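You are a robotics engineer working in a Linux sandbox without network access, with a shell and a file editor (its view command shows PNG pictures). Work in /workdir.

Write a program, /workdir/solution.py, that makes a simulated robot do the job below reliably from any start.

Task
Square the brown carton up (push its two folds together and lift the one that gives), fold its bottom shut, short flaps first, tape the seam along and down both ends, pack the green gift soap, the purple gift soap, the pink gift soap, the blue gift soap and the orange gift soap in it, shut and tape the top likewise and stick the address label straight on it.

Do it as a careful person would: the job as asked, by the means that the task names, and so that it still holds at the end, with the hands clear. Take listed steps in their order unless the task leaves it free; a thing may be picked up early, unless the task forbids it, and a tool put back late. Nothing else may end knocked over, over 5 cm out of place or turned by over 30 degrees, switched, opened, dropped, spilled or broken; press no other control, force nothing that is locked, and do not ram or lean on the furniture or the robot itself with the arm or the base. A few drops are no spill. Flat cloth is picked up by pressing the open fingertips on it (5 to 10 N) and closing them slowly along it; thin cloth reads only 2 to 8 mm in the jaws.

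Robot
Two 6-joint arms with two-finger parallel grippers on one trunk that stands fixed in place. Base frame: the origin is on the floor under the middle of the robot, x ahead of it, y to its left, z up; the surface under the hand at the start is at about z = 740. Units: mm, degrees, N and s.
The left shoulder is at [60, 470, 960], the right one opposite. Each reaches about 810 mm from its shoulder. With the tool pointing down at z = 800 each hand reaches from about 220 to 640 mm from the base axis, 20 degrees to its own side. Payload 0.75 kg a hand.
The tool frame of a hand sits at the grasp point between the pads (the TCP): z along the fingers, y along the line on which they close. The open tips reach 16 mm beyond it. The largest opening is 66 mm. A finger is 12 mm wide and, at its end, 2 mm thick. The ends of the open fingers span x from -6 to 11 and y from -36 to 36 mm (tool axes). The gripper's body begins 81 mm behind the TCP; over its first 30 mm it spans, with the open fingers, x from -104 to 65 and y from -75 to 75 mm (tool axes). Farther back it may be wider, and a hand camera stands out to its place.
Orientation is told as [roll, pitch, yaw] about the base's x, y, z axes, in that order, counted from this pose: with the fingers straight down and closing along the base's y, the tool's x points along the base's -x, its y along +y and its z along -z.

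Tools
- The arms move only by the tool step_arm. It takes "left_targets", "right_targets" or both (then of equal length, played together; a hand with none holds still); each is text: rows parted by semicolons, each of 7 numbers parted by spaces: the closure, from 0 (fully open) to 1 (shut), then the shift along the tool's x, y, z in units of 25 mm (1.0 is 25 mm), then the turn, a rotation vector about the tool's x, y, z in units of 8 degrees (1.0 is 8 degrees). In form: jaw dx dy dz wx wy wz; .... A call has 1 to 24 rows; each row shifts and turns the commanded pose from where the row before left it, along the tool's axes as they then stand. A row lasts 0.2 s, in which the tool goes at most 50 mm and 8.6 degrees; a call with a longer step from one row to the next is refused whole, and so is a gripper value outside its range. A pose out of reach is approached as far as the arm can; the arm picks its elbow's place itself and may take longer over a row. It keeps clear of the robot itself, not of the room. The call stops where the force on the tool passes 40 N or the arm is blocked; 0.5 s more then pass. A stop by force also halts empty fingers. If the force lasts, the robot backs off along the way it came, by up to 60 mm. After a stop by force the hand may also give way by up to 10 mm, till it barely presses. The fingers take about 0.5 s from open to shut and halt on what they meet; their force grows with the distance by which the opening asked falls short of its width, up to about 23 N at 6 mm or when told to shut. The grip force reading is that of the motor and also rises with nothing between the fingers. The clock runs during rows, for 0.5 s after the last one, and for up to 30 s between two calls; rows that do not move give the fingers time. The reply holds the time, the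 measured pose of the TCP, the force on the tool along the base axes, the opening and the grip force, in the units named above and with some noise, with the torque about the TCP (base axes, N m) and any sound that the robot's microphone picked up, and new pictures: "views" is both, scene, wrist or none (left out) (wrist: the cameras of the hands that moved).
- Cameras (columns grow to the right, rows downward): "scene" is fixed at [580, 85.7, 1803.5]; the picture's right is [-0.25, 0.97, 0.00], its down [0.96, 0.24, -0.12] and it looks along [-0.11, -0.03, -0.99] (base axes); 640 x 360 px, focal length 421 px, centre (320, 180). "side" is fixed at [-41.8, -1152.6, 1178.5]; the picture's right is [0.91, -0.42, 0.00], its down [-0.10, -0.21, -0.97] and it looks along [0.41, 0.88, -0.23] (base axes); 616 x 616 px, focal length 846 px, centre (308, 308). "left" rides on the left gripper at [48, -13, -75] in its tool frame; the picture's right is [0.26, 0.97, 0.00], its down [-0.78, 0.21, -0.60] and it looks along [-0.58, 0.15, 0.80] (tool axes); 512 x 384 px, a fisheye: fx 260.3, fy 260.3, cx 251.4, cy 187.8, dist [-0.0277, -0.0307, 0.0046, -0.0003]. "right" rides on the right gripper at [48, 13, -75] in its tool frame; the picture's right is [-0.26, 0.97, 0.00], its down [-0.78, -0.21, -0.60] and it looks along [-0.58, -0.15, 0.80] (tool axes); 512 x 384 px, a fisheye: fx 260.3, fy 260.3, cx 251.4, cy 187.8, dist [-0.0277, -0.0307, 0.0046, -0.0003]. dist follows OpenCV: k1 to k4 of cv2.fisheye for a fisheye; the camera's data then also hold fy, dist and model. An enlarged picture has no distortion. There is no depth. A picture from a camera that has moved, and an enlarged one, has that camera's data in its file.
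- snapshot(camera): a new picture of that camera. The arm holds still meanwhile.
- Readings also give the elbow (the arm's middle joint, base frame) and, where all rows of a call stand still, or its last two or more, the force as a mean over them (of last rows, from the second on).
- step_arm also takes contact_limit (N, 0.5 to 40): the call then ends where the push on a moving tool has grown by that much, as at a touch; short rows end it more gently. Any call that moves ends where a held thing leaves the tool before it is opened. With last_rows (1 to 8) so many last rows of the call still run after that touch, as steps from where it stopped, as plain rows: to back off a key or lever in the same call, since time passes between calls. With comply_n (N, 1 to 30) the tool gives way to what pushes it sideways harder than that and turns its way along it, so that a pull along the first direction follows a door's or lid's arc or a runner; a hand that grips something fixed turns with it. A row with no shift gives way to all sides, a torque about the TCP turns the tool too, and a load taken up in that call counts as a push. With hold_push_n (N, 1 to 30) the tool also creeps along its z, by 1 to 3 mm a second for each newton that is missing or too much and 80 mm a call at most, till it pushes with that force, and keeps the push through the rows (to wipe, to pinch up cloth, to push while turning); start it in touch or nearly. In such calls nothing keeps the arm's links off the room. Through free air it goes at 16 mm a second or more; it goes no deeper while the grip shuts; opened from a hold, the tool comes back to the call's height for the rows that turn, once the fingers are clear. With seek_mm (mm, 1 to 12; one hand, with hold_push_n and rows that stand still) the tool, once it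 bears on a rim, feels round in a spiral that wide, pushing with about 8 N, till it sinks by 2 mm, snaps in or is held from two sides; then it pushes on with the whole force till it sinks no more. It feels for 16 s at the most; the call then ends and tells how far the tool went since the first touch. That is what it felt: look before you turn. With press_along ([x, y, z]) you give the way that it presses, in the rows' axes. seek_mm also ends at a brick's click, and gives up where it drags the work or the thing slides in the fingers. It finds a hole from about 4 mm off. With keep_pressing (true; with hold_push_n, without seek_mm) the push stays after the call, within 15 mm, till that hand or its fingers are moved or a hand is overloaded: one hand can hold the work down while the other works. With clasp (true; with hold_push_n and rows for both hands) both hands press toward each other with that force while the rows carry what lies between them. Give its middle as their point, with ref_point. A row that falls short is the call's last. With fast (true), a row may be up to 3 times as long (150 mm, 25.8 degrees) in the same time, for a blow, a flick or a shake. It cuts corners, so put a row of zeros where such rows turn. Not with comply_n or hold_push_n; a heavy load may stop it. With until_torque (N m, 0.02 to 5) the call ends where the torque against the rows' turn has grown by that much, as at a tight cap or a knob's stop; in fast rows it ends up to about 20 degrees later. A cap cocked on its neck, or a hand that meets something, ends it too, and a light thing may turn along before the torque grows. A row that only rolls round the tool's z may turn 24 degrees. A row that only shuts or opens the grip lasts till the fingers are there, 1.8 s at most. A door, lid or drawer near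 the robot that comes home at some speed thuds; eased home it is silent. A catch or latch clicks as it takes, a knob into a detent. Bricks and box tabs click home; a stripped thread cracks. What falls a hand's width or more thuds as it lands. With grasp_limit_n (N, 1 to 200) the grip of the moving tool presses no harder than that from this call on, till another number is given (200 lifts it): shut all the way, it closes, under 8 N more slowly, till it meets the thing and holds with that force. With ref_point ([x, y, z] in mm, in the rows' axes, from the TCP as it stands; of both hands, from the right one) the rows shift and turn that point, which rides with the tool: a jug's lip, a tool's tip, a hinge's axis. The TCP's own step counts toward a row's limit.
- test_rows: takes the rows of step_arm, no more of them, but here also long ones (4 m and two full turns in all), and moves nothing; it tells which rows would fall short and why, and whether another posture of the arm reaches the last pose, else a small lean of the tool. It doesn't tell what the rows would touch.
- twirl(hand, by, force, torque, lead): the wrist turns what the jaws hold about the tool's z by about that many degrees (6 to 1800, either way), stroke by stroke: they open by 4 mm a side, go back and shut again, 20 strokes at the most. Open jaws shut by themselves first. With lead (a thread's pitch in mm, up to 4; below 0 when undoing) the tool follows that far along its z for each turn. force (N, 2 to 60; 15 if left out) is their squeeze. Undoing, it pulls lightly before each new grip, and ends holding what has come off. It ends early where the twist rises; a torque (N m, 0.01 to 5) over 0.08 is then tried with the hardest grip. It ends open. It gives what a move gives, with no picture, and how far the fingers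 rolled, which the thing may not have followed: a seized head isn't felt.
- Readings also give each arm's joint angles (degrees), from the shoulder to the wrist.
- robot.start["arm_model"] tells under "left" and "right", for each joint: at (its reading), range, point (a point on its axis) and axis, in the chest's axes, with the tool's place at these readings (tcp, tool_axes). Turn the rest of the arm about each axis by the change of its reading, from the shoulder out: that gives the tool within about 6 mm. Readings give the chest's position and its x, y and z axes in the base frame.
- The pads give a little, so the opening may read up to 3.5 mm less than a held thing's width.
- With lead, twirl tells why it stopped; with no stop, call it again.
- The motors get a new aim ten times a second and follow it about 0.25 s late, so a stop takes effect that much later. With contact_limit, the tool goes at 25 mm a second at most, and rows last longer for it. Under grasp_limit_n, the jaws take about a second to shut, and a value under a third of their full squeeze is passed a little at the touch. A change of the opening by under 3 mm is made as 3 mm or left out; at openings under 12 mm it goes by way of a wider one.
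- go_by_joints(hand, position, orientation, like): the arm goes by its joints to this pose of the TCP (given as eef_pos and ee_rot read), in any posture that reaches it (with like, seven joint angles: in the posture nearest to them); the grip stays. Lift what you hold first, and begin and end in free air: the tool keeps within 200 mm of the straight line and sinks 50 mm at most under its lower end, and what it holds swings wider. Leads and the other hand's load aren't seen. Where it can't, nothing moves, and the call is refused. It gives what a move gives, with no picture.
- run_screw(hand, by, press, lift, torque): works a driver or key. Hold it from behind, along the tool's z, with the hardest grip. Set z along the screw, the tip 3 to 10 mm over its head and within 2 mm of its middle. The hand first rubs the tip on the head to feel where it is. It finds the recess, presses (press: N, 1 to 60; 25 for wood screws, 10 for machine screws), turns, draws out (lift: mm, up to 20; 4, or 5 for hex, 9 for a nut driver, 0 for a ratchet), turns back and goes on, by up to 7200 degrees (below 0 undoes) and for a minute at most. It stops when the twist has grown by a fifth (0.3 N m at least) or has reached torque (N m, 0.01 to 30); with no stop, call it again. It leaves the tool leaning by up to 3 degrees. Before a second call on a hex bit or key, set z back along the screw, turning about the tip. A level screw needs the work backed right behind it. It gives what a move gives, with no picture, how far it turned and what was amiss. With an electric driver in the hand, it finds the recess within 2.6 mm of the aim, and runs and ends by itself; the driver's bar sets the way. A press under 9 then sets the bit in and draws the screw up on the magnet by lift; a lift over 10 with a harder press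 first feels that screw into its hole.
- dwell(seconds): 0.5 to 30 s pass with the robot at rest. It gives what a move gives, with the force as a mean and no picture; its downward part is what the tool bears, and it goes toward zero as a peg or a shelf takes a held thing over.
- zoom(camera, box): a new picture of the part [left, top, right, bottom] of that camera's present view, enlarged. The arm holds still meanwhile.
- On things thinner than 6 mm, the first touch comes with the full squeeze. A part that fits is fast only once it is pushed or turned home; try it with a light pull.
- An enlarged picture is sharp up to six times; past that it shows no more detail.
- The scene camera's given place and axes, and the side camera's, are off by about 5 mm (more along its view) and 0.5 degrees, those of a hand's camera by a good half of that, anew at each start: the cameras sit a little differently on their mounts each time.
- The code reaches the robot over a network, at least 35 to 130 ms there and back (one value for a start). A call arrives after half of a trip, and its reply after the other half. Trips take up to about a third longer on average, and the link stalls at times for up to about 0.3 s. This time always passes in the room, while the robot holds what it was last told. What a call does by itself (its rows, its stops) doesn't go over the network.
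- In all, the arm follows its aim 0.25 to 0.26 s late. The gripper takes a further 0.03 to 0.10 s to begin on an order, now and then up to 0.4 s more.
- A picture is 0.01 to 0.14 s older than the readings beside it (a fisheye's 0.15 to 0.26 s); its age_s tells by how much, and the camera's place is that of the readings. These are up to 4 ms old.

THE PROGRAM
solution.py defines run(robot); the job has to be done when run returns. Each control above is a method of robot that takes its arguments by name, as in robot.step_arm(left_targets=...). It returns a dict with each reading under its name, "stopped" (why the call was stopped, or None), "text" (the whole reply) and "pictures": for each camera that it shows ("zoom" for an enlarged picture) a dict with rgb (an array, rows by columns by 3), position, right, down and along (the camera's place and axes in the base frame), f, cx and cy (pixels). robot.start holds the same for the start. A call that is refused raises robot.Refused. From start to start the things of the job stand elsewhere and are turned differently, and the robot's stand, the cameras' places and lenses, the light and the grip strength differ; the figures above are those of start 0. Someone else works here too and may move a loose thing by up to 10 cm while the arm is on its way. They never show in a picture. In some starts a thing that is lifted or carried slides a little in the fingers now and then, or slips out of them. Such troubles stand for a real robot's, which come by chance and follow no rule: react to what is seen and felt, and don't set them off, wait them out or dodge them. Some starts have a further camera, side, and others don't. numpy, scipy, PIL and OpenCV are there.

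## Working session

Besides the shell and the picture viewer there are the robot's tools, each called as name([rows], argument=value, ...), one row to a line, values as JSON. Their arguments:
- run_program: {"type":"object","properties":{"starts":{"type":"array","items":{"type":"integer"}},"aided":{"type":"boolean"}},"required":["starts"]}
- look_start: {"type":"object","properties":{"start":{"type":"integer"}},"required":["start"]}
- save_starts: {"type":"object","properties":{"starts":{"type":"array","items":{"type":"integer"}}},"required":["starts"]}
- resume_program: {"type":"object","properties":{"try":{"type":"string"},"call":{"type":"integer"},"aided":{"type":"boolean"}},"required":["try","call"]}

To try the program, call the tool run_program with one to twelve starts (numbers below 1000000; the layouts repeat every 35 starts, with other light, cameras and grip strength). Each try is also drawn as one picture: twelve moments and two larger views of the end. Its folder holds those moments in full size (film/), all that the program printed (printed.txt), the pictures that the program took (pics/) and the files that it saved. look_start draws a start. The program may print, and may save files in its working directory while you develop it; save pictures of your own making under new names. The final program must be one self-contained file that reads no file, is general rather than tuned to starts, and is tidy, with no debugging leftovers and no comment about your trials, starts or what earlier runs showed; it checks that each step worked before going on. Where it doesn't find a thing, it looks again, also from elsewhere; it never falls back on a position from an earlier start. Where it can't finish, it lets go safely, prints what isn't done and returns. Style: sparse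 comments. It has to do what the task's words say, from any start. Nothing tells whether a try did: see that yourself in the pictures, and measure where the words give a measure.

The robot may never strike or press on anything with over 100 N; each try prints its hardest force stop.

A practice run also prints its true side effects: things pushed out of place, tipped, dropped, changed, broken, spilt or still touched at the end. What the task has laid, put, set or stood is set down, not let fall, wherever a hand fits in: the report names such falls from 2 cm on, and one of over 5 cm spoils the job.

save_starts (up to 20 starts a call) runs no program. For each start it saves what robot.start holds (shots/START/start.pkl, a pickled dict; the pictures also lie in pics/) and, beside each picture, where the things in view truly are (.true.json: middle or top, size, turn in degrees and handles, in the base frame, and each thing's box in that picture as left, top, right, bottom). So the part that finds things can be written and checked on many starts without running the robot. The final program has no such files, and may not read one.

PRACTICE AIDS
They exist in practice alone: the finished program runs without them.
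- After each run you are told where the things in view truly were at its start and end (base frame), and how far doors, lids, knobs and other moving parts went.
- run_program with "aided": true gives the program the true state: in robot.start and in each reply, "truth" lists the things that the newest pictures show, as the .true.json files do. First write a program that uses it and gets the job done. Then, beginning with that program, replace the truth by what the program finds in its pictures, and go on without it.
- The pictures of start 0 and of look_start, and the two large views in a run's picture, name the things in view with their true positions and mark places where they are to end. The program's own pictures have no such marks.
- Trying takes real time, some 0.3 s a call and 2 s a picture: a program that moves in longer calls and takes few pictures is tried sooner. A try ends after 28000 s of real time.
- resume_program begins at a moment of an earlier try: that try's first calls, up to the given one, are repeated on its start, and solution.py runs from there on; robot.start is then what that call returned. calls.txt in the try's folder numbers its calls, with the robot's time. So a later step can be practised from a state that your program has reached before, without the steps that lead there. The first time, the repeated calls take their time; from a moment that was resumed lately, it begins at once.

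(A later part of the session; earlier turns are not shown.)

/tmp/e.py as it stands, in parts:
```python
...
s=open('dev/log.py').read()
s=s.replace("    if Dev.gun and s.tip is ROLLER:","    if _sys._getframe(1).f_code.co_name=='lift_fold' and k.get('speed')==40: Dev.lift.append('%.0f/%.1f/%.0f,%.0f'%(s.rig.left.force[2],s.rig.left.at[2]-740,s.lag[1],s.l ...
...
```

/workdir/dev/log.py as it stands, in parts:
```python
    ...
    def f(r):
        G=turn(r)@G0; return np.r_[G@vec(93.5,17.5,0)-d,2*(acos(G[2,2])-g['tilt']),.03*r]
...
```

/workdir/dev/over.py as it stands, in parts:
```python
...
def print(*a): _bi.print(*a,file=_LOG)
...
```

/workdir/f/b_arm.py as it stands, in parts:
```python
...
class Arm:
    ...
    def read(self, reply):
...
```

```bash
cd /workdir && grep -n "==" runs/152_start193/log.txt | cut -c1-100; awk '/== .* tape the top/{f=1} f' runs/152_start193/log.txt | cut -c1-190 | head -150
```

```text
1:#0 == 0 find the things t0 real0
5:#52 == 1 square the carton t91 real73
14:#137 == 2 stand it bottom up t228 real220
17:#154 == 3 fold the bottom's short flaps t267 real252
20:#184 == 4 fold the bottom's long flaps t318 real297
23:#211 == 5 tape the bottom t366 real345
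67:#393 == 6 turn the carton over t603 real631
70:#431 == 7 move it to the soaps t687 real703
71:#431 == 8 break its flaps in t687 real703
73:#454 == 9 pack the green soap t740 real756
77:#483 == 10 pack the purple soap t786 real799
81:#510 == 11 pack the pink soap t828 real835
85:#540 == 12 pack the blue soap t873 real877
89:#571 == 13 pack the orange soap t918 real913
93:#601 == 14 spread its flaps t963 real950
95:#618 == 15 move it back t1000 real985
99:#635 == 16 fold the top t1031 real1015
107:#710 == 17 tape the top t1132 real1146
365:#1707 == 18 stick the label on t2481 real3086
#710 == 17 tape the top t1132 real1146
#722 followed 6 l at [91. -1. 10.] lag [ 1.  1. -5.] push [  1.   0. -12.]
#725 end hold_shut lz845
#731 glance (array([-4.,  2.]), -1)
#741 gap 22.1 N 11.8 lag [-0.5 -0.1  0.4]
#744 gap 21.8 N 20.2 lag [0.5 1.5 1.6]
#745 end take_gun lz845 rz887
#749 see -1 [ 2.  2.  0. -4. -4.] 0.27 goal [-138.  -13.  -42.] read [-140.  -10.  -39.] F0 g21.8 true [-140.  -10.  -52.] [ 1. -0.  0.] tls -49 4 -2
#750 see -1 [ 2.  4.  0. -4. -4.] 0.28 goal [-136.  -12.  -38.] read [-138.  -10.  -35.] F0 g21.8 true [-140.  -13.  -53.] [ 1. -0.  0.] tls -49 4 -1
#756 NOTE heard: rip
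#756 FORCE r 27 [ 25.  -2. -10.] [  2.  55.  59.  72.  78. -58.] ['stroke', 'stroke', 'land']
#760 see -1 [ 9.  1.  0. -4. -2.] 0.28 goal [-124.  -19.  -41.] read [-124.  -17.  -39.] F5 g22.1 true [-127.  -17.  -55.] [ 8. -1.  2.] tls -48 0 3
#765 see -1 [13.  2.  0. -4. -1.] 0.30 goal [-139.  -13.  -41.] read [-133.   -9.  -37.] F0 g21.8 true [-135.  -10.  -50.] [12.  0.  0.] tls -51 1 1
#773 NOTE heard: rip
#776 see -1 [17.  2.  0. -4.  0.] 0.33 goal [-123.  -10.  -41.] read [-123.   -8.  -38.] F5 g21.8 true [-127.  -11.  -54.] [16. -1.  1.] tls -49 -1 2
#781 see -1 [19. -2.  0. -4.  0.] 0.36 goal [-141.   -4.  -44.] read [-139.   -3.  -43.] F0 g21.8 true [-135.   -1.  -43.] [17.  1.  0.] tls -54 -2 -1
#791 NOTE heard: rip
#794 stroke (-1, -46, -2, 2) True 3 goal [-128.    4.   -6.] read [-125.    2.  -15.] F5 g22.4 true [-128.  -12.  -23.] [22. -3.  1.] tls -48 -2 3
#798 see 0 [20.  1.  0. -3.  2.] 0.44 goal [-81.   4.  40.] read [-82.   1.  32.] F0 g21.8 true [-88.   2.  20.] [19.  1.  2.] tls -24 -1 -5
#803 NOTE heard: snap, rip
#809 see 0 [21.  6.  0. -4.  3.] 0.51 goal [-90.   0.  23.] read [-89.  -7.  20.] F5 g23.4 true [-91. -12.  14.] [20.  5. -3.] tls -22 -0 3
#810 NOTE heard: rip, rip
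#811 NOTE heard: rip
#812 stroke (0, -91, 30, 3) True 4 goal [30.  3. 23.] read [23. -1. 21.] F5 g23.8 true [16. -9. 14.] [22.  7. -2.] tls -20 -0 2
#817 FORCE l 28 [-6. 11. 25.] [ 46.  39.  82.  50.  36. -80.] ['run_tape', 'run_tape', 'hold_down']
#818 FORCE l 32 [-11.  14.  27.] [ 46.  39.  82.  49.  36. -79.] ['run_tape', 'run_tape', 'hold_down']
#819 see 0 [22.  7.  0. -1.  3.] 0.44 goal [22. -2. 20.] read [14. -6. 18.] F5 g23.8 true [15. -5. 14.] [22.  8. -0.] tls -20 0 0
#820 NOTE heard: rip, rip
#821 NOTE heard: rip
#822 stroke (0, 30, 103, 2) True 3 goal [103.   3.  21.] read [96.  1. 20.] F5 g23.8 true [93. -2. 14.] [23.  8. -0.] tls -21 -0 -0
#824 see 0 [22.  0.  0. -1.  2.] 0.40 goal [78.  4. 19.] read [77.  5. 20.] F0 g22.1 true [78. -3. 14.] [23. -2. -7.] tls -15 4 9
#829 NOTE heard: snap
#836 gap 22.1 N 8.8 lag [ 0.  -1.2 -0. ]
#839 end put_gun
#839 TROUBLE the right wrist cannot turn that way ['tape:1514', 'run_tape:2140', 'run_tape:1594', 'over_last_edge:1173'] l[ 318.  625. 1193.] gap0.0 r[ 364. -305.  924.] gap36.0
#841 w? b[? 90 90 ?] t[? 90 90 ?]
Trying again: the right wrist cannot turn that way
#845 look standi [374 -77  52  92  86 107  43  47] moved [-2 -1 -1]  w? b[? 90 90 ?] t[90 90 90 90]
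#854 followed 4 l at [91.  0. 10.] lag [ 1. -0. -5.] push [ 1. -0. -0.]
#857 end hold_shut lz844
#862 glance (array([-4.,  1.]), -1)
#872 gap 22.1 N 12.0 lag [-1.7  0.2 -1.9]
#875 gap 21.8 N 20.0 lag [1.1 2.6 1.8]
#876 end take_gun lz844 rz885
#880 see -1 [ 1.  2.  0. -4. -1.] 0.33 goal [-137.   -6.  -42.] read [-137.   -3.  -39.] F0 g21.8 true [-139.   -0.  -51.] [-1.  1.  1.] tls -49 5 -3
#881 see -1 [ 1.  4.  0. -4. -1.] 0.36 goal [-134.   -4.  -38.] read [-135.   -2.  -34.] F0 g21.8 true [-138.   -2.  -49.] [-1.  1.  0.] tls -50 5 -3
#887 NOTE heard: rip
#891 see -1 [ 6.  2.  0. -4.  1.] 0.40 goal [-125.  -14.  -42.] read [-125.  -13.  -38.] F5 g21.8 true [-128.  -12.  -51.] [4. 1. 1.] tls -50 1 1
#896 see -1 [ 8.  2.  0. -4.  1.] 0.43 goal [-139.   -7.  -42.] read [-134.   -3.  -37.] F0 g21.8 true [-137.   -2.  -48.] [6. 1. 1.] tls -51 2 -1
#907 see -1 [10.  2.  0. -4.  2.] 0.42 goal [-124.   -7.  -42.] read [-124.   -4.  -38.] F5 g21.8 true [-129.   -4.  -52.] [ 9. -0.  1.] tls -50 0 1
#911 NOTE heard: snap, rip
#917 see -1 [12. -4.  0. -4.  1.] 0.42 goal [-140.   -5.  -41.] read [-140.   -3.  -36.] F0 g23.1 true [-143.   -5.  -48.] [11. -5.  2.] tls -52 -2 -1
#923 NOTE heard: snap
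#924 NOTE heard: rip
#928 see -1 [16. -1.  0. -4.  3.] 0.43 goal [-125.  -12.  -41.] read [-124.  -11.  -37.] F7 g22.4 true [-129.  -13.  -53.] [15. -4.  1.] tls -50 -1 4
#933 see -1 [22.  1.  0. -4.  1.] 0.41 goal [-141.  -14.  -39.] read [-137.  -13.  -37.] F0 g21.8 true [-139.  -14.  -46.] [21.  0.  0.] tls -53 -4 4
#944 see -1 [28.  1.  0. -3.  3.] 0.45 goal [-124.  -14.  -41.] read [-124.  -13.  -39.] F7 g21.8 true [-130.  -13.  -54.] [27. -1.  1.] tls -49 -3 5
#949 see -1 [32.  1.  0. -4.  3.] 0.44 goal [-138.   -3.  -40.] read [-135.   -2.  -37.] F0 g21.8 true [-138.   -3.  -47.] [31.  0.  1.] tls -53 -3 2
#957 NOTE heard: rip
#962 stroke (-1, -46, -2, 2) True 4 goal [-134.    8.  -15.] read [-127.    8.  -26.] F7 g24.4 true [-129.   -4.  -32.] [ 35. -11.   2.] tls -44 -3 5
#965 NOTE heard: snap
#966 see 0 [28.  1.  0.  1.  3.] 0.44 goal [-62.  22.  59.] read [-62.  22.  54.] F0 g22.1 true [-69.  23.  38.] [27. -1.  3.] tls -31 2 -8
#971 NOTE heard: rip
#977 see 0 [28. 10.  0. -1.  4.] 0.46 goal [-81.   3.  28.] read [-75.  -2.  25.] F5 g23.8 true [-82.  -4.  13.] [28.  9.  1.] tls -25 -1 -3
#978 NOTE heard: rip
#979 NOTE heard: rip, rip
#980 stroke (0, -91, 30, 3) True 4 goal [30.  3. 24.] read [25.  2. 24.] F5 g24.1 true [20. -2. 15.] [29. 10. -1.] tls -20 -0 0
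#986 FORCE l 27 [-2.  7. 26.] [ 46.  39.  82.  49.  36. -80.] ['run_tape', 'run_tape', 'hold_down']
#987 see 0 [29.  7.  0.  1.  4.] 0.44 goal [17.  0. 18.] read [12. -1. 18.] F5 g24.1 true [21. -2. 15.] [29. 10. -1.] tls -20 0 0
#988 NOTE heard: rip, rip
#989 NOTE heard: rip
#990 stroke (0, 30, 103, 2) True 3 goal [103.   3.  24.] read [100.   2.  23.] F5 g24.1 true [98.  2. 14.] [30. 10.  2.] tls -21 0 -2
#992 see 0 [30.  4.  0.  2.  4.] 0.45 goal [82.  2. 21.] read [83.  4. 23.] F0 g22.8 true [85. 14. 16.] [28.  5.  3.] tls -16 3 -3
#997 NOTE heard: snap
#1004 gap 22.1 N 9.0 lag [-0.7 -2.1 -1.6]
#1007 end put_gun
#1007 TROUBLE the right wrist cannot turn that way ['tape:1514', 'run_tape:2140', 'run_tape:1594', 'over_last_edge:1173'] l[ 318.  625. 1193.] gap0.0 r[ 364. -302.  925.] gap36.0
#1009 w? b[? 90 90 ?] t[? 90 90 ?]
Trying again: the right wrist cannot turn that way
#1013 look standi [374 -77  52  92  88 106  43  47] moved [ 1 -1  0]  w? b[? 90 90 ?] t[90 90 90 90]
#1023 followed 5 l at [90.  0. 10.] lag [ 2. -0. -5.] push [ 1. -0. -2.]
#1026 end hold_shut lz844
#1030 glance (array([-4.,  2.]), 0)
#1040 gap 22.1 N 12.0 lag [-1.1  0.4 -2.1]
#1043 gap 21.8 N 20.0 lag [1.6 1.5 2.2]
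#1044 end take_gun lz844 rz885
#1048 see -1 [ 1.  2.  0. -4. -1.] 0.35 goal [-137.   -6.  -42.] read [-138.   -2.  -38.] F0 g21.8 true [-140.   -3.  -50.] [-0.  0. -0.] tls -50 5 -2
#1049 see -1 [ 1.  4.  0. -4. -1.] 0.36 goal [-134.   -5.  -38.] read [-136.   -1.  -34.] F0 g21.8 true [-140.   -3.  -50.] [-0.  0. -0.] tls -50 5 -2
#1051 FORCE r 28 [ 25.   0. -12.] [  0.  55.  57.  71.  79. -58.] ['lift', 'fly', 'persist']
#1056 NOTE heard: rip
#1060 see -1 [ 5.  2.  0. -4.  0.] 0.39 goal [-125.  -12.  -42.] read [-125.  -10.  -38.] F5 g21.8 true [-128.  -11.  -52.] [ 4. -0.  1.] tls -50 2 1
#1065 see -1 [ 6.  1.  0. -4.  0.] 0.41 goal [-139.   -3.  -42.] read [-136.   -3.  -39.] F0 g21.8 true [-137.   -4.  -48.] [5. 1. 1.] tls -51 2 -1
#1076 see -1 [ 8.  1.  0. -4.  2.] 0.44 goal [-124.   -3.  -41.] read [-124.   -1.  -38.] F5 g22.1 true [-128.   -1.  -51.] [ 6. -0.  2.] tls -50 0 0
#1077 FORCE r 29 [ 26.  -2. -11.] [  2.  52.  62.  74.  76. -58.] ['stroke', 'roll_to', 'roll']
#1080 NOTE heard: snap, rip
#1086 see -1 [ 9. -6.  0. -4.  2.] 0.40 goal [-140.   -5.  -43.] read [-144.   -3.  -41.] F0 g23.4 true [-148.   -3.  -55.] [ 8. -6.  3.] tls -49 -2 -1
#1091 NOTE heard: snap
#1093 NOTE heard: rip
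#1097 see -1 [12. -4.  0. -4.  2.] 0.43 goal [-125.   -9.  -41.] read [-125.   -7.  -38.] F4 g23.1 true [-129.   -8.  -51.] [11. -5.  1.] tls -50 -1 2
#1102 see -1 [15.  1.  0. -4.  1.] 0.41 goal [-140.   -7.  -40.] read [-137.   -4.  -37.] F0 g21.8 true [-138.   -5.  -46.] [15. -0. -0.] tls -53 -2 2
#1111 NOTE heard: rip
#1113 see -1 [19.  1.  0. -4.  3.] 0.45 goal [-124.   -7.  -44.] read [-124.   -6.  -41.] F7 g22.1 true [-128.   -4.  -54.] [18. -1.  1.] tls -49 -1 3
#1115 NOTE heard: snap, rip
#1116 NOTE heard: rip
#1117 stroke (-1, -46, -2, 2) True 6 goal [-134.    3.   -3.] read [-131.    2.  -12.] F7 g25.1 true [-130.  -10.  -13.] [ 22. -12.   2.] tls -48 -2 4
#1121 see 0 [13.  1.  0. -2.  4.] 0.48 goal [-57.  33.  63.] read [-61.  31.  56.] F0 g22.1 true [-68.  32.  40.] [12.  0.  3.] tls -32 2 -14
#1126 NOTE heard: rip
#1132 see 0 [14.  5.  0. -3.  4.] 0.43 goal [-85.  -0.  27.] read [-89.  -6.  25.] F5 g22.4 true [-94.  -7.  13.] [13.  4. -1.] tls -22 -0 -1
#1133 NOTE heard: rip
#1134 NOTE heard: rip, rip
#1135 stroke (0, -91, 30, 3) True 4 goal [30.  3. 23.] read [19.  1. 22.] F5 g22.8 true [16. -0. 13.] [15.  6.  1.] tls -20 0 -2
#1143 FORCE l 27 [-1.  3. 27.] [ 46.  39.  81.  48.  36. -80.] ['run_tape', 'run_tape', 'hold_down']
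#1144 see 0 [16.  2.  0. -0.  4.] 0.47 goal [21. -1. 19.] read [10. -4. 18.] F5 g22.8 true [17. -4. 14.] [15.  5. -1.] tls -20 0 0
#1145 NOTE heard: rip
#1146 NOTE heard: rip
#1147 stroke (0, 30, 103, 2) True 2 goal [103.   3.  22.] read [96.  3. 21.] F5 g22.8 true [97. -0. 13.] [16.  4. -1.] tls -21 1 0
#1149 see 0 [15.  1.  0.  1.  3.] 0.41 goal [93.  3. 26.] read [91.  4. 25.] F0 g21.8 true [89.  9. 15.] [14.  1.  1.] tls -18 3 -0
#1153 see 1 [16. -1.  0.  2.  3.] 0.45 goal [138.   0. -10.] read [138.   1. -11.] F0 g21.8 true [137.   9. -18.] [15.  0. -0.] tls 60 -0 3
#1164 see 1 [18. 13.  0.  4.  3.] 0.41 goal [133.  -2. -18.] read [130.   0. -24.] F4 g25.1 true [127.   3. -30.] [18. 13. -1.] tls 57 0 0
#1166 NOTE heard: snap, rip
#1172 see 1 [20. 16.  0.  4.  4.] 0.43 goal [138.  -3. -12.] read [142.  -1. -14.] F0 g25.7 true [134.   3. -15.] [20. 15. -0.] tls 62 -1 3
#1179 NOTE heard: snap, rip
#1183 see 1 [21. 16.  0.  4.  2.] 0.42 goal [131.  -2. -11.] read [131.  -2. -15.] F5 g25.7 true [126.   3. -19.] [21. 16.  0.] tls 62 -0 2
#1185 NOTE heard: snap, rip
#1191 see 1 [20. 19.  0.  4.  3.] 0.45 goal [140.   6. -13.] read [144.   8. -18.] F0 g26.1 true [136.  12. -17.] [20. 17.  0.] tls 62 0 5
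#1198 NOTE heard: snap, rip
#1202 see 1 [21. 18.  0.  3.  3.] 0.42 goal [134.  -2. -11.] read [134.  -3. -16.] F6 g26.1 true [127.   4. -17.] [21. 17.  0.] tls 62 -0 2
#1203 NOTE heard: rip
#1204 NOTE heard: snap, rip
#1205 stroke (1, -16, -60, 2) False 6 goal [140.   3. -63.] read [138.   3. -68.] F6 g26.4 true [126.   7. -64.] [21. 18.  1.] tls 61 1 2
#1207 NOTE heard: snap
#1208 ends {-1}
#1220 gap 23.1 N 8.3 lag [-0.9 -1.4  0.2]
#1223 end put_gun
#1225 look standi [375 -77  52  92  90  90  90  90] moved [1 0 0]  w? b[? 90 90 ?] t[? 90 90 ?]
#1236 followed 5 l at [91. -1. 10.] lag [ 1.  1. -5.] push [-0. -0. -4.]
#1239 end hold_shut lz844
#1243 glance (array([-4.,  2.]), 0)
#1254 gap 21.8 N 10.9 lag [2.2 0.4 2.2]
#1257 gap 22.1 N 19.4 lag [2.4 1.8 4. ]
#1258 end take_gun lz844 rz883
#1262 see -1 [ 9.  2.  0. -4. -4.] 0.23 goal [-140.  -33.  -41.] read [-142.  -27.  -34.] F0 g22.1 true [-144.  -24.  -55.] [ 5. -5. -3.] tls -47 7 6
#1263 see -1 [ 8.  4.  0. -4. -4.] 0.24 goal [-137.  -30.  -37.] read [-139.  -24.  -30.] F0 g22.1 true [-144.  -24.  -55.] [ 5. -5. -3.] tls -47 7 6
#1274 see -1 [19. -1.  0. -4. -3.] 0.26 goal [-123.  -36.  -40.] read [-122.  -30.  -34.] F5 g22.4 true [-131.  -35.  -61.] [19. -9. -2.] tls -45 -1 13
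#1279 see -1 [25. -0.  0. -4. -3.] 0.26 goal [-144.  -19.  -44.] read [-141.  -15.  -39.] F0 g21.8 true [-138.  -15.  -48.] [23. -2. -3.] tls -52 1 5
#1290 see -1 [32.  2.  0. -4. -1.] 0.29 goal [-131.  -19.  -40.] read [-128.  -15.  -36.] F5 g21.8 true [-135.  -18.  -57.] [30. -3. -1.] tls -48 -1 6
#1295 see -1 [38.  1.  0. -4. -2.] 0.28 goal [-143.  -15.  -42.] read [-139.  -13.  -38.] F0 g21.8 true [-139.  -16.  -44.] [37.  1. -2.] tls -53 -2 6
#1305 NOTE heard: rip
#1308 stroke (-1, -46, -2, 0) True 1 goal [-123.    8.   -2.] read [-122.    5.  -18.] F5 g22.1 true [-128.   -7.  -32.] [41. -3.  2.] tls -46 -4 3
#1312 see 0 [37. -0.  0. -3.  2.] 0.44 goal [-90.  12.  33.] read [-92.  11.  24.] F0 g21.8 true [-97.   7.  15.] [37. -1.  2.] tls -20 1 -4
```

```bash
cd /workdir/dev && cat all.sh; cat ed.py; ls; sed -n 1,60p dry.py 2>/dev/null
```

```text
#!/bin/bash
cd /workdir/dev; export OMP_NUM_THREADS=1
python3 dry2.py $(seq 0 17) > /tmp/d1.txt 2>&1 & python3 dry2.py $(seq 18 34) > /tmp/d2.txt 2>&1; wait; cat /tmp/d1.txt /tmp/d2.txt | cut -c1-260
import os; os.chdir('/workdir')
def sub(f,a,b,n=1):
    if '/' not in f: f=[ 'f/'+x for x in sorted(os.listdir('f')) if x.startswith(f) and x.endswith('.py')][0]
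    s=open(f).read(); assert s.count(a)>=1,(f,a)
    assert n!=1 or s.count(a)==1,('many',f,a)
    open(f,'w').write(s.replace(a,b))
def cut(f,a,b,new):
    "replace from a up to (not including) b"
    f=[ 'f/'+x for x in sorted(os.listdir('f')) if x.startswith(f) and x.endswith('.py')][0]
    s=open(f).read(); i=s.index(a); j=s.index(b,i+1) if b else len(s); open(f,'w').write(s[:i]+new+s[j:])
__pycache__
adopt.py
all.sh
bounds.pkl
ck.py
cl
cp.py
design.py
dry1.py
dry2.py
dry_extra.py
ed.py
fake.py
film.py
fit1.py
lay.py
ld.py
log.py
mv.py
one.py
ov_pb.py
ov_ret.py
ov_x1.py
over.py
probe.py
rectm.py
show.py
t195.py
t_59.py
t_59b.py
t_D.py
t_box.py
t_cg.py
t_clear.py
t_deck.py
t_dip.py
t_dist.py
t_dz.py
t_far.py
t_first.py
t_flap.py
t_fric.py
t_gl.py
t_gl2.py
t_gp2.py
t_gun.py
t_gun2.py
t_gun3.py
t_gunpark.py
t_hub.py
t_lab.py
t_lab10.py
t_lab2.py
t_lab3.py
t_lab4.py
t_lab9.py
t_land.py
t_last.py
t_last2.py
t_look.py
t_mv.py
t_pin.py
t_pry.py
t_q.py
t_q5.py
t_sc.py
t_sc2.py
t_seam.py
t_seat.py
t_sg.py
t_snd.py
t_so.py
t_sq.py
t_tail.py
t_tail2.py
t_tp.py
t_tp9.py
t_wall.py
tips.py
tips2.py
tips3.py
tl.py
tl.sh
tr.sh
v1.py
v2.py
v3.py
v4.py
v5.py
v6.py
v7.py
x1.py
x2.py
x3.py
x4.py
x5.py
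x6.py
x7.py
```

```bash
cd /workdir && awk '/== .* tape the top/{f=1} f' runs/152_start193/log.txt | cut -c1-150 | sed -n 150,260p | grep -v "gap 2\|FORCE\|glance"; for D in runs/14[0-3]_start* runs/152_start*; do [ -f $D/log.txt ] && python3 - $D <<'E'
import re,sys
m=[int(float(x)) for x in re.findall(r'stroke \(0, 30.*?true \[[^\]]*\] \[ *(-?\d+)',open(sys.argv[1]+'/log.txt').read())]
print(sys.argv[1][5:].replace('_start',':'),m,end='; ')
E
done
```

```text
#1312 see 0 [37. -0.  0. -3.  2.] 0.44 goal [-90.  12.  33.] read [-92.  11.  24.] F0 g21.8 true [-97.   7.  15.] [37. -1.  2.] tls -20 1 -4
#1317 NOTE heard: snap, rip
#1321 NOTE heard: rip
#1323 see 0 [36.  1.  0. -1. -0.] 0.46 goal [-96.   4.  12.] read [-91.   2.  10.] F5 g22.4 true [-75.   4.  14.] [36.  8.  4.] tls -28 -1 -6
#1324 NOTE heard: rip, rip
#1325 NOTE heard: rip, rip
#1326 stroke (0, -91, 30, 3) True 6 goal [30.  3. 13.] read [29.  2. 13.] F5 g22.8 true [42.  4. 14.] [37.  8.  3.] tls -26 -1 -4
#1334 see 0 [36.  4.  0. -1.  1.] 0.45 goal [31.  4. 13.] read [32.  2. 13.] F5 g22.8 true [42.  3. 14.] [36.  8.  3.] tls -26 -1 -4
#1335 NOTE heard: rip
#1336 NOTE heard: rip
#1337 stroke (0, 30, 103, 2) True 2 goal [103.   3.  12.] read [105.   0.   8.] F5 g22.8 true [117.   5.  11.] [36.  8.  3.] tls -25 0 -4
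#1339 see 0 [27.  1.  0. -3.  1.] 0.29 goal [97. 31. 29.] read [99. 32. 27.] F0 g21.8 true [102.  33.  22.] [26.  2. -2.] tls -21 11 -2
#1344 NOTE heard: snap
#1354 end put_gun
#1354 TROUBLE the right wrist cannot turn that way ['tape:1514', 'run_tape:2140', 'run_tape:1594', 'over_last_edge:1173'] l[ 318.  624. 1191.] gap0.0 
#1356 w? b[? 90 90 ?] t[? 90 90 ?]
Trying again: the right wrist cannot turn that way
#1360 look standi [375 -78  52  91  91 106  43  47] moved [ 0 -1  0]  w? b[? 90 90 ?] t[90 90 90 90]
#1371 followed 5 l at [90. -0. 10.] lag [ 2.  0. -5.] push [ 1.  0. -4.]
#1374 end hold_shut lz844
#1395 end take_gun lz844 rz883
#1399 see -1 [ 3.  2.  0. -4. -4.] 0.28 goal [-139.  -13.  -42.] read [-140.   -9.  -38.] F0 g21.8 true [-139.   -9.  -51.] [1. 0. 0.] tls -50 3 -1
#1400 see -1 [ 3.  3.  0. -4. -3.] 0.29 goal [-137.  -12.  -39.] read [-138.   -8.  -35.] F0 g21.8 true [-139.   -9.  -51.] [1. 0. 0.] tls -50 3 -1
#1405 NOTE heard: rip
#1411 see -1 [ 8.  2.  0. -4. -1.] 0.26 goal [-126.  -17.  -41.] read [-126.  -15.  -37.] F5 g21.8 true [-128.  -16.  -51.] [7. 0. 1.] tls -50 -1 3
#1416 see -1 [11.  1.  0. -4. -2.] 0.32 goal [-140.   -8.  -41.] read [-140.   -8.  -40.] F0 g21.8 true [-140.   -9.  -49.] [10.  1.  1.] tls -51 0 0
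#1427 see -1 [14.  1.  0. -4.  0.] 0.37 goal [-124.   -9.  -41.] read [-124.   -6.  -38.] F5 g22.1 true [-128.   -8.  -53.] [14. -1.  1.] tls -50 -1 2
#1428 NOTE heard: rip
#1429 NOTE heard: snap, rip
#1430 NOTE heard: rip
#1431 stroke (-1, -46, -2, 2) True 4 goal [-129.   -1.    2.] read [-127.   -1.   -7.] F5 g24.4 true [-129.  -11.  -18.] [ 16. -13.   1.] tls -47 1 4
#1435 see 0 [ 6.  0.  0. -4.  0.] 0.39 goal [-67.  36.  54.] read [-59.  36.  49.] F0 g22.1 true [-66.  36.  33.] [ 5. -2.  1.] tls -29 6 -11
#1440 NOTE heard: rip
#1446 see 0 [ 7.  1.  0. -4. -0.] 0.30 goal [-102.   -2.   17.] read [-105.   -6.   16.] F5 g23.1 true [-89.  -5.  15.] [ 6.  7. -2.] tls -24 0 -1
#1447 NOTE heard: rip, rip
#1448 NOTE heard: rip, rip
#1449 stroke (0, -91, 30, 3) True 5 goal [30.  3. 21.] read [22.  2. 20.] F5 g23.1 true [28.  3. 15.] [ 7. 10. -0.] tls -23 0 -3
#1457 see 0 [ 8.  4.  0. -3.  1.] 0.39 goal [26. -1. 19.] read [19. -3. 18.] F5 g23.1 true [28. -2. 14.] [ 8.  8. -1.] tls -23 0 -1
#1458 NOTE heard: rip
#1459 NOTE heard: rip, rip
#1460 stroke (0, 30, 103, 2) True 3 goal [103.   3.  20.] read [97.  3. 19.] F5 g23.1 true [106.   1.  15.] [ 9.  9. -1.] tls -24 0 -1
#1462 see 0 [ 4.  1.  0. -4.  1.] 0.28 goal [92. 17. 26.] read [94. 19. 26.] F0 g21.8 true [94. 24. 16.] [ 2.  2. -0.] tls -19 8 -0
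#1466 see 1 [ 5. -1.  0.  4. -4.] 0.41 goal [132.   1.  -8.] read [136.   4. -10.] F0 g21.8 true [142.  12. -22.] [ 4.  2. -1.] tls 58 1 3
#1474 NOTE heard: rip
#1477 see 1 [10. 12.  0.  2. -3.] 0.36 goal [128. -15. -18.] read [126. -10. -21.] F6 g24.8 true [127.  -1. -31.] [ 9. 15.  0.] tls 56 3 -4
#1482 see 1 [ 8. 13.  0.  2. -3.] 0.39 goal [140.   5. -15.] read [142.   6. -16.] F0 g24.4 true [138.  10. -21.] [ 8. 14. -0.] tls 60 1 4
#1493 see 1 [ 9. 10.  0.  3. -4.] 0.36 goal [125.  -5. -13.] read [125.  -4. -15.] F3 g24.4 true [126.   6. -26.] [ 8. 14.  0.] tls 59 2 1
#1501 see 1 [10. 11.  0.  2. -3.] 0.40 goal [140.  -1. -13.] read [145.   2. -16.] F0 g24.4 true [145.  12. -26.] [ 9. 14.  1.] tls 59 3 3
#1512 see 1 [10. 10.  0.  3. -4.] 0.38 goal [125.  -2. -12.] read [125.   0. -16.] F5 g24.4 true [128.  12. -28.] [ 8. 14. -0.] tls 58 3 3
#1514 NOTE heard: snap, rip
#1520 see 1 [11. 11.  0.  3. -4.] 0.39 goal [139.  -1. -13.] read [144.   2. -17.] F0 g24.4 true [145.  12. -27.] [10. 14.  1.] tls 59 3 3
#1527 NOTE heard: snap, rip
#1531 see 1 [11. 11.  0.  3. -4.] 0.38 goal [125.  -1. -13.] read [125.   2. -13.] F6 g24.4 true [126.  14. -24.] [ 9. 14.  1.] tls 59 4 2
#1532 NOTE heard: rip, snap, rip
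#1534 stroke (1, -16, -60, 2) False 5 goal [129.  -0. -60.] read [128.   3. -65.] F6 g24.8 true [126.  12. -70.] [10. 15.  2.] tls 59 4 1
#1536 NOTE heard: snap
#1537 ends {-1}
#1551 end put_gun
#1553 look standi [376 -78  52  91  90  90  90  90] moved [1 0 0]  w? b[? 90 90 ?] t[? 90 90 ?]
#1564 followed 5 l at [90. -0. 10.] lag [ 2.  0. -5.] push [ 1. -0. -4.]
#1567 end hold_shut lz845
#1589 end take_gun lz845 rz881
#1593 see -1 [ 2.  2.  0. -4. -4.] 0.29 goal [-138.  -12.  -42.] read [-138.   -7.  -39.] F0 g21.8 true [-139.   -8.  -50.] [ 2. -0.  0.] tls -50 4 -1
#1594 see -1 [ 2.  4.  0. -4. -3.] 0.29 goal [-136.  -12.  -38.] read [-136.   -6.  -34.] F0 g21.8 true [-139.   -6.  -52.] [ 1. -0.  1.] tls -50 4 -2
#1605 see -1 [ 9.  1.  0. -4. -2.] 0.29 goal [-126.  -18.  -44.] read [-126.  -16.  -40.] F5 g22.1 true [-129.  -18.  -55.] [ 8. -2.  1.] tls -49 1 4
#1610 see -1 [10.  1.  0. -4. -1.] 0.32 goal [-139.   -4.  -41.] read [-145.    0.  -37.] F0 g22.1 true [-149.   -2.  -53.] [ 9. -2.  1.] tls -49 4 -1
#1617 NOTE heard: rip
#1621 see -1 [13.  0.  0. -4.  0.] 0.33 goal [-125.   -8.  -42.] read [-124.   -6.  -38.] F5 g22.1 true [-128.   -6.  -51.] [12. -1.  1.] tls -50 -1 1
#1622 NOTE heard: rip
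#1623 NOTE heard: snap, rip
#1624 stroke (-1, -46, -2, 0) True 3 goal [-132.   -1.  -10.] read [-127.   -0.  -19.] F5 g24.1 true [-128.  -11.  -27.] [ 15. -11.  -0.] tls -46 2 5
#1628 see 0 [ 4.  1.  0. -4. -1.] 0.37 goal [-69.  39.  53.] read [-62.  40.  48.] F0 g22.1 true [-69.  41.  32.] [ 2. -1.  2.] tls -28 7 -12
#1633 NOTE heard: rip
#1639 see 0 [ 6.  6.  0. -4. -2.] 0.33 goal [-94.  -5.  20.] read [-94.  -8.  17.] F5 g23.8 true [-86.  -4.  14.] [ 5. 11.  0.] tls -25 -3 -5
#1644 see 0 [ 5.  4.  0. -2. -2.] 0.35 goal [-97.   3.  25.] read [-96.   3.  24.] F0 g22.4 true [-92.   7.  17.] [3. 7. 1.] tls -22 3 -3
#1653 see 0 [ 5.  4.  0. -3. -1.] 0.38 goal [-97.  -2.  16.] read [-99.  -7.  16.] F5 g23.4 true [-88.  -6.  14.] [ 5. 10.  0.] tls -24 -1 -4
#1654 NOTE heard: rip, rip
#1655 NOTE heard: rip, rip
#1656 stroke (0, -91, 30, 3) True 5 goal [30.  0. 19.] read [19. -1. 19.] F5 g23.4 true [24. -4. 14.] [ 6. 11.  1.] tls -23 -1 -4
#1664 see 0 [ 7.  5.  0. -3.  0.] 0.41 goal [26. -4. 17.] read [16. -6. 16.] F5 g23.4 true [26. -3. 14.] [ 6. 11.  1.] tls -23 -1 -4
#1665 NOTE heard: rip
#1666 NOTE heard: rip
#1667 stroke (0, 30, 103, 2) True 2 goal [103.   0.  18.] read [94. -1. 18.] F5 g23.4 true [100.  -4.  14.] [ 7.  9. -1.] tls -23 0 -1
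#1669 see 0 [ 3.  3.  0. -4. -0.] 0.30 goal [94.  9. 27.] read [91.  9. 23.] F0 g22.1 true [93. 20. 17.] [1. 9. 3.] tls -20 5 -6
#1673 see 1 [ 5.  2.  0.  3. -4.] 0.40 goal [135.  -1. -11.] read [134.   3. -12.] F0 g22.1 true [139.  13. -19.] [3. 5. 0.] tls 59 2 2
#1683 NOTE heard: rip
#1684 see 1 [ 7.  4.  0.  1. -4.] 0.34 goal [119.  -5. -15.] read [119.  -1. -17.] F4 g23.1 true [126.  14. -31.] [ 5. 10.  0.] tls 56 5 -0
#1685 NOTE heard: rip
#1686 NOTE heard: snap, rip
#1687 stroke (1, -16, -60, 2) True 3 goal [121.   3. -60.] read [120.   8. -60.] F4 g23.1 true [126.  16. -72.] [ 6. 11.  1.] tls 57 5 0
#1689 NOTE heard: snap
#1690 ends {1, -1}
#1704 end put_gun
#1706 look standi [376 -79  52  91  90  90  90  90] moved [1 0 0]  w? b[? 90 90 ?] t[? 90 90 ?]
#1707 taped 1.00
#1707 == 18 stick the label on t2481 real3086
#1708 label (array([-1., -0.]), np.float64(-1.8))
140:131 []; 141:131 [13]; 142:127 [1]; 142:131 [3, 2]; 142:141 [2, 2, 4]; 142:142 [2, 3]; 142:147 [4, 6, 4]; 142:152 [2, 0]; 142:159 [2, 3, 4, 2, 9]; 142:168 [-1, 7]; 142:170 [2, 4]; 142:172 [3, 8]; 142:173 [1, 2]; 142:204 [-3, 2, 3]; 143:127 [0, -3]; 143:140 [-1, -5]; 143:143 [6, 12]; 143:144 [5, 4, 3]; 143:146 [-1, 0]; 143:149 [0, 0]; 143:150 [-2, -1]; 143:151 [7, 6]; 143:157 [-1, 3]; 143:158 [0, 1]; 143:162 [2, 5, 7]; 143:174 [5, 3, 6]; 152:184 [-2, -4]; 152:187 [4, 2]; 152:188 [-2, 0]; 152:189 [4, 4, 4]; 152:190 [-1, 2]; 152:191 [0, 4]; 152:192 [0, 2]; 152:193 [6, 23, 30, 16, 36, 9, 7]; 152:194 [0, 2, -1]; 152:195 []; 152:196 [2, -1]; 152:216 [-3, 0]; 
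```

```bash
cd /workdir && cat > dev/t_zerr.py <<'E'
import re,glob,numpy as np
V=lambda s:np.array([float(v) for v in s.split()])
rows=[]
for D in sorted(sum((glob.glob(f'runs/{r}_start*') for r in ('133','134','14[0-3]','152')),[])):
    try: L=open(D+'/log.txt').readlines()
    except: continue
    R={}; st=None
    for l in L:
        if '== ' in l: st='B' if 'tape the bottom' in l else 'T' if 'tape the top' in l else None
        m=re.search(r'(see -?\d|stroke \(-?\d, -?\d+).*read \[(.*?)\] F(\d+).*true \[(.*?)\] \[(.*?)\]',l)
        if m and st: R.setdefault((st,m[1],m[3]!='0'),(V(m[2]),V(m[4]),V(m[5])))
    try:
        b=R['B','stroke (0, 30',True]; b1=R['B','stroke (0, -91',True]; t=R['T','see -1',False]; tl=R['T','see -1',True]; e=R['T','stroke (1, -16',True]; f=R['T','stroke (-1, -46',True]
        rows.append((tl[1][2],D[5:].replace('_start',':'),b[0][2],b1[0][2],t[0][2]-t[1][2],t[1][2],tl[0][2]-tl[1][2],tl[1][1],tl[2][0]-t[2][0],f[2][0],e[0][2]-e[1][2],e[1][2]))
    except KeyError: pass
print('landz run seamread(30) seamread(-91) err_air z_air err_land y dnod nod_end err_last z_last')
for r in sorted(rows): print('%.0f %s '%r[:2]+' '.join('%4.0f'%v for v in r[2:]))
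A=np.array([(r[0],*r[2:]) for r in rows]); print(np.corrcoef(A.T).round(2)); print(A.mean(0).round(1),A.std(0).round(1))
E
python3 dev/t_zerr.py
```

```text
landz run seamread(30) seamread(-91) err_air z_air err_land y dnod nod_end err_last z_last
-58 133:112    8    8    3  -50    6   -6    1    5    3  -66
-57 134:130   16   16    7  -52   11  -10    3   13    1  -64
-56 142:131   13   14    5  -51    9   -7    1    4    1  -61
-55 133:104   18   18    8  -53    9  -10    3    3    3  -62
-55 142:159   14   14    7  -53    9    2    0    7   11  -70
-55 143:143   21   19    8  -54   11   -8    6   12   10  -71
-55 143:144   21   19    8  -53   13   -1    1    2    4  -63
-55 152:193   18   21   13  -52   16  -17    7   22   -4  -64
-53 133:116   14   14    2  -48    8    1    1    2    2  -61
-53 152:189   13   11    2  -52    7   -1    1    7   12  -75
-52 133:124   17   18    6  -53    7   -1    0    1    6  -63
-52 142:142    8    8    0  -45    7    2    1    1    8  -66
-52 142:172   16   16    9  -51   12   -4    2    4    8  -72
-52 143:151   16   15    3  -53    6   -0    1    4    6  -67
-52 143:162   14   14    6  -56    6    0    1    6    5  -65
-51 133:109   11   12    2  -50    3   -3    1    2    2  -60
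-51 133:137    8    8    9  -54    9    8   -1   -5   11  -66
-51 134:107   11   12    1  -50    4   -5    1    0    3  -64
-51 142:152   11   11    5  -48    7    4    1   -2    8  -70
-51 143:127   14   14    3  -42    8    4    6   -3   10  -67
-51 152:191   16   15    1  -50    4    1    0    0    7  -67
-50 134:106    7    7    2  -46    6   -2    1    2    1  -59
-50 134:118   15   15    5  -52    7    1    0   -1    9  -67
-50 134:120   11   11    3  -50    7   -5    2    2    6  -71
-50 142:141   20   19    5  -49    6   -5    2    4    4  -64
-50 142:147   15   15    5  -52   10    2    0    6    9  -69
-50 142:170   13   13    2  -51    4   -3    1    3    8  -67
-50 143:174   13   12    3  -51    5    7    0    1    9  -67
-50 152:188   13   13    1  -51    4    3    1    0    7  -67
-50 152:190   10   11    2  -51    5    3    1   -0    2  -67
-50 152:194   12   12    4  -54    5    1    0    0    8  -67
-50 152:196    9    9    0  -48    5    2    1    1   -1  -61
-49 133:119   15   15    3  -52    4    1    1    0    2  -60
-49 134:108   13   13    4  -51    7    0    1    2    9  -70
-49 134:110   11   12    4  -51    5   -2    1    2    4  -64
-49 142:168    9    9    2  -52    5   -1    1    7    6  -68
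-49 143:140   11   13    0  -47    3   -1    0   -4    9  -64
-49 143:150   10   10    4  -53    3    1    1   -1   10  -70
-49 152:192   14   13   -1  -47    1   -1    1    2    6  -62
-48 134:105   14   15    4  -52    4   -0    0    2    6  -66
-48 134:115    7    8    2  -50    2    3   -1    1   10  -71
-48 134:117   12   13    3  -52    4    2   -0    0    2  -60
-48 142:173   15   15    3  -54    5   -2    0    0    4  -63
-48 143:158    9   10    0  -52    5   -2    1   -1    3  -63
-48 152:187   10   11    1  -48    4    2    0   -0    3  -66
-47 133:133   12   13    2  -48    3    2    0    0   -4  -56
-46 133:128   13   12   -2  -48    2    2    0   -0    2  -61
-46 133:169    5    5   -3  -48    2   -1    1    2    4  -67
-46 142:204    7    7    2  -48    4   -1    0   -1    2  -64
-46 152:184    6    8   -8  -41    0   -4   -1   -3    1  -58
-45 133:122   10    9    1  -46    2   -3    0    2    2  -63
-43 134:111    7    8    1  -48    2    0    1    0    0  -59
-43 143:149   12   12   -7  -45   -4    1    1   -0    0  -55
-42 133:126   12   11   -2  -47   -2   -1    0   -0    0  -62
-42 152:216    4    4   -6  -46   -4   -3    1   -1    2  -58
-41 134:114    4    6  -10  -39   -6    8   -1   -1   -2  -58
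-41 143:146   10   11   -3  -45   -2    1    0   -1    0  -58
-40 143:157   15   15    0  -48    2    6    0    1    4  -61
[[ 1.   -0.5  -0.48 -0.73  0.56 -0.83  0.44 -0.45 -0.52 -0.32  0.46]
 [-0.5   1.    0.97  0.64 -0.52  0.6  -0.32  0.45  0.46  0.2  -0.22]
 [-0.48  0.97  1.    0.65 -0.49  0.61 -0.37  0.47  0.48  0.11 -0.14]
 [-0.73  0.64  0.65  1.   -0.76  0.9  -0.36  0.45  0.52  0.33 -0.49]
 [ 0.56 -0.52 -0.49 -0.76  1.   -0.6   0.22 -0.12 -0.39 -0.38  0.47]
 [-0.83  0.6   0.61  0.9  -0.6   1.   -0.41  0.54  0.57  0.31 -0.5 ]
 [ 0.44 -0.32 -0.37 -0.36  0.22 -0.41  1.   -0.6  -0.67  0.28 -0.01]
 [-0.45  0.45  0.47  0.45 -0.12  0.54 -0.6   1.    0.62 -0.03 -0.19]
 [-0.52  0.46  0.48  0.52 -0.39  0.57 -0.67  0.62  1.   -0.09 -0.26]
 [-0.32  0.2   0.11  0.33 -0.38  0.31  0.28 -0.03 -0.09  1.   -0.81]
 [ 0.46 -0.22 -0.14 -0.49  0.47 -0.5  -0.01 -0.19 -0.26 -0.81  1.  ]]
[-49.4  12.1  12.3   2.3 -49.7   4.9  -0.7   0.9   1.9   4.6 -64.4] [4.  3.9 3.6 4.1 3.4 4.  4.3 1.5 4.2 3.9 4.3]
```

```bash
cd /workdir/dev && cat dry2.py | head -70; cat fake.py | head -50
```

```text
"kinematic dry run of the job over layouts: python3 dry2.py [-v] layouts..."
from ld import *
from lay import layout
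from fake import Fake
import traceback,os
G=code(*sorted(f for f in os.listdir('/workdir/f') if f.endswith('.py'))); globals().update(G)
B=pickle.load(open('/workdir/dev/bounds.pkl','rb'))
def bounds(i):
    E,c,a=B[i]; lx=layout(i)['label'][0]
    if i in (9,16,17,21,34): E=min((208,258,308),key=lambda e:abs(lx-e-118)); c=(E+(355 if i==34 else 378),c[1],740)
    return E,Thing(vec(*c),a)
G['SAG'][:]=0; G['STICTION'][:]=0; G['STICTION_LOADED'][:]=0; G['STIFFNESS'][:]*=1e3
class Dry(Job):
    stage=''
    def look(s,expected=None,*_,**k):
        if expected is not None and not hasattr(s,'edge'): expected=Carton(LYING,s.L['c'],s.L['yaw']+90,2)
        s.carton=s.rig.carton=expected or s.carton; s.rig.tuck(); return s.carton
    def find_label(s,*a): return Thing(vec(*s.L['label'],824),s.L.get('lyaw',-90)+90)
    def find_gun(s): return Thing(s.label.at(*eval(os.environ.get("PARK","0,109")),-46),s.label.angle)
    def find_soaps(s): return {k:Thing(vec(*c,779),y) for k,(c,y) in s.L['soaps'].items()}
Eye.survey=lambda s:None
G['refined']=lambda p,t,*a,**k:t; G['taped_part']=lambda *a:1; G['find_label']=lambda p,near,span,angle:Thing(near,angle)
def feel(s,reach,way=-UP): z=752 if s.side<0 else 741.5; s.move(To(level(s.at,z))); return s.at[2]
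Arm.feel=feel
_read=Arm.read
def read(s,r):
    _read(s,r); s.gap=getattr(s.rig,'gap',s.gap)
Arm.read=read
GAPS=dict(take_soap=49,stand_up=3,take_gun=21,splay=3,drag=3,pack=49,take_label=.5)
def wrapstage(n):
    f=getattr(Job,n)
    def g(s,*a,**k):
        old=s.stage; s.stage=n; s.rig.gap=GAPS.get(n,getattr(s.rig,'gap',0)); r=f(s,*a,**k); s.stage=old; return r
    setattr(Dry,n,g)
ST='slide pin unpin lift_fold stand_up fold_short_flaps fold_long_flaps hold_shut take_gun run_tape put_gun clasp splay pack drag hold_short_flaps fold_top take_label lay_label press_label'.split()
for n in ST:
    if hasattr(Job,n): wrapstage(n)
if os.path.exists('/workdir/dev/dry_extra.py'): exec(open('/workdir/dev/dry_extra.py').read())
GUNPTS=(GUN_FACES.reshape(-1,3)-GUN_GRIP)@GUN_IN_HAND.T
V='-v' in sys.argv; ids=[int(a) for a in sys.argv[1:] if a[0]!='-'] or range(35)
for i in ids:
    r=Fake(i,G); j=Dry(r); j.L=layout(i); G['find_bounds']=lambda *a:bounds(i); W={}
    def watch(h,q):
        a=r.A[h]; p,R,(P,_)=a.forward(q); o=p+(np.vstack([HAND_OUTLINE,GUNPTS]) if j.stage in('run_tape','put_gun') and h=='right' and a.load>.3 else HAND_OUTLINE)@R.T; w=W.setdefault((j.stage,h[0]),[0,999,999,999,999])
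        if j.stage==os.environ.get('DRAW'): TRACE.append(o)
        if os.environ.get('DECK')==j.stage and ((o[:,2]<839)&(o[:,0]<185)).any():
            k=np.argmin(np.where(o[:,2]<839,o[:,0],999)); print(h,o[k].round(),'tool',((o[k]-p)@R).round(),'tcp',p.round(),[f'{f.name}:{f.lineno}' for f in traceback.extract_stack()[-12:-4] if f.name not in ('g','move','play','call')])
        low=o[o[:,2]<839]; w[0]=max(w[0],norm(P[3]-P[0])); w[1]=min(w[1],margin(q)); w[2]=min(w[2],abs(q[4]))
        w[3]=min(w[3],low[:,0].min()-185 if len(low) else 999); w[4]=min(w[4],((o[:,2]-740)*.72-j.rig.card.ahead(o)+999*((o[:,1]<getattr(j,'right_bound',0)+5)|(o[:,1]>getattr(j,'right_bound',0)+490))).min())
    r.watch=watch; r.both=lambda:hands_apart(r,j.stage); msg=''
    try:
        for step in STEPS: step(j) if callable(step) else getattr(j,step)()
    except Trouble as t: msg=f'FAIL {j.stage}: {t}'+(traceback.format_exc() if V else '')
    bad=[f"{k[0][:12]}.{k[1]}:"+','.join(n+f'{v:.0f}' for n,v,b in zip(('w','m','s','deck','card'),w,(w[0]>564,w[1]<3,w[2]<6,w[3]<0,w[4]<5)) if b or V) for k,w in W.items() if V or w[0]>564 or w[1]<3 or w[2]<6 or w[3]<0 or w[4]<5]
    print(i,f't{r.t:.0f}',('\n  ' if V else ' ').join(bad),'|',*[f'{k[0][:9]}.{k[1]}{v:.0f}' for k,v in LEAN.items() if v>4],'| near',*[f'{k[:11]}{v:.0f}' for k,v in NEAR.items() if v<30],msg); '-w' in sys.argv and print(*[(k,v) for k,v in WHERE.items() if NEAR[k]<30],sep='\n'); os.environ.get("K") and print({k:round(v) for k,v in NEAR.items() if k[:1]=="L" and v<110}); LEAN.clear(); NEAR.clear(); WHERE.clear()
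    if TRACE:
        pic=Picture(r.start['pictures']['scene']); im=cv2.resize(pic.rgb,None,fx=2,fy=2); P=np.vstack(TRACE); TRACE.clear(); c=j.rig.card
        gap=(P[:,2]-740)*.72-c.ahead(P)
        for p in pic.pixel(P[gap<3]): cv2.circle(im,tuple((2*p).astype(int).tolist()),2,(255,0,0),-1)
        for p in pic.pixel(np.array([c.at(0,y) for y in range(-300,300,10)])): cv2.circle(im,tuple((2*p).astype(int).tolist()),1,(0,255,255),-1)
        m=(2*pic.pixel(c.at(-60,-100))).astype(int); im=im[max(m[1]-200,0):m[1]+200,max(m[0]-280,0):m[0]+280].copy(); cv2.putText(im,str(i),(4,16),0,.55,(255,255,0),2)
        globals().setdefault('IMS',[]).append(im); sheet(IMS,3)
"kinematic stand-in for the robot"
import pickle,numpy as np,json
from scipy.spatial.transform import Rotation as Rot
R0=np.diag([-1.,1,-1])
class Fake:
    class Refused(Exception): pass
    def __init__(s,i,G):
        s.start=pickle.load(open(f'/workdir/shots/{i}/start.pkl','rb')); s.G=G; s.t=0; s.n=0; s.pics=0; s.i=i
        class Rg: robot=s
        s.A={h:G['Arm'](Rg,h) for h in ('left','right')}; s.q={h:a.q for h,a in s.A.items()}; s.jaw={h:0 for h in s.A}; s.watch=None
        for a in s.A.values(): a.tip=np.zeros(3)
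    def reply(s,**k):
        s.n+=1; r=dict(stopped=None,text='',time_s=s.t,**k)
        for h,a in s.A.items():
            q=s.q[h]; q=q+s.G['SAG']*a.gravity(q); p,R,_=a.forward(q)
            r.update({h+'_force':[0,0,0],h+'_eef_pos':p,h+'_ee_rot':Rot.from_matrix(R@R0).as_euler('xyz',True),h+'_finger_gap':66*(1-s.jaw[h]),h+'_joint angles':np.insert(q,2,0)})
        return r
    def step_arm(s,**k):
        T={h:np.array([[float(v) for v in r.split()] for r in k[h+'_targets'].split(';')]) for h in s.A if h+'_targets' in k}; P={h:s.A[h].forward(s.q[h])[:2] for h in T}
        n=len(list(T.values())[0]); assert n<=24
        for i in range(n):
            for h in T:
                a=s.A[h]; r=T[h][i]; p,R=P[h]
                assert np.linalg.norm(r[1:4])*25<=50 and np.linalg.norm(r[4:])*8<=8.6,r
                p=p+R@r[1:4]*25; R=R@Rot.from_rotvec(np.radians(r[4:]*8)).as_matrix(); s.q[h]=a.track([s.G['To'](p,R)],s.q[h])[0]; s.jaw[h]=r[0]; P[h]=p,R
                if s.watch: s.watch(h,s.q[h])
            s.both()
        s.t+=.2*n+.7; return s.reply()
    def go_by_joints(s,hand,position,orientation,like):
        s.q[hand]=np.delete(like,2); s.t+=1.5; return s.reply()
    def dwell(s,seconds): s.t+=seconds; return s.reply()
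    def zoom(s,camera,box): s.pics+=1; return s.reply(pictures={'zoom':s.start['pictures'][camera]},truth=json.load(open(f'/workdir/shots/{s.i}/pics/000_scene.true.json'))['things']+json.load(open(f'/workdir/shots/{s.i}/pics/000_side.true.json'))['things'])
    def snapshot(s,camera): s.pics+=1; return s.reply(pictures={camera:s.start['pictures'][camera]})
    def test_rows(s,**k): return s.reply()
```

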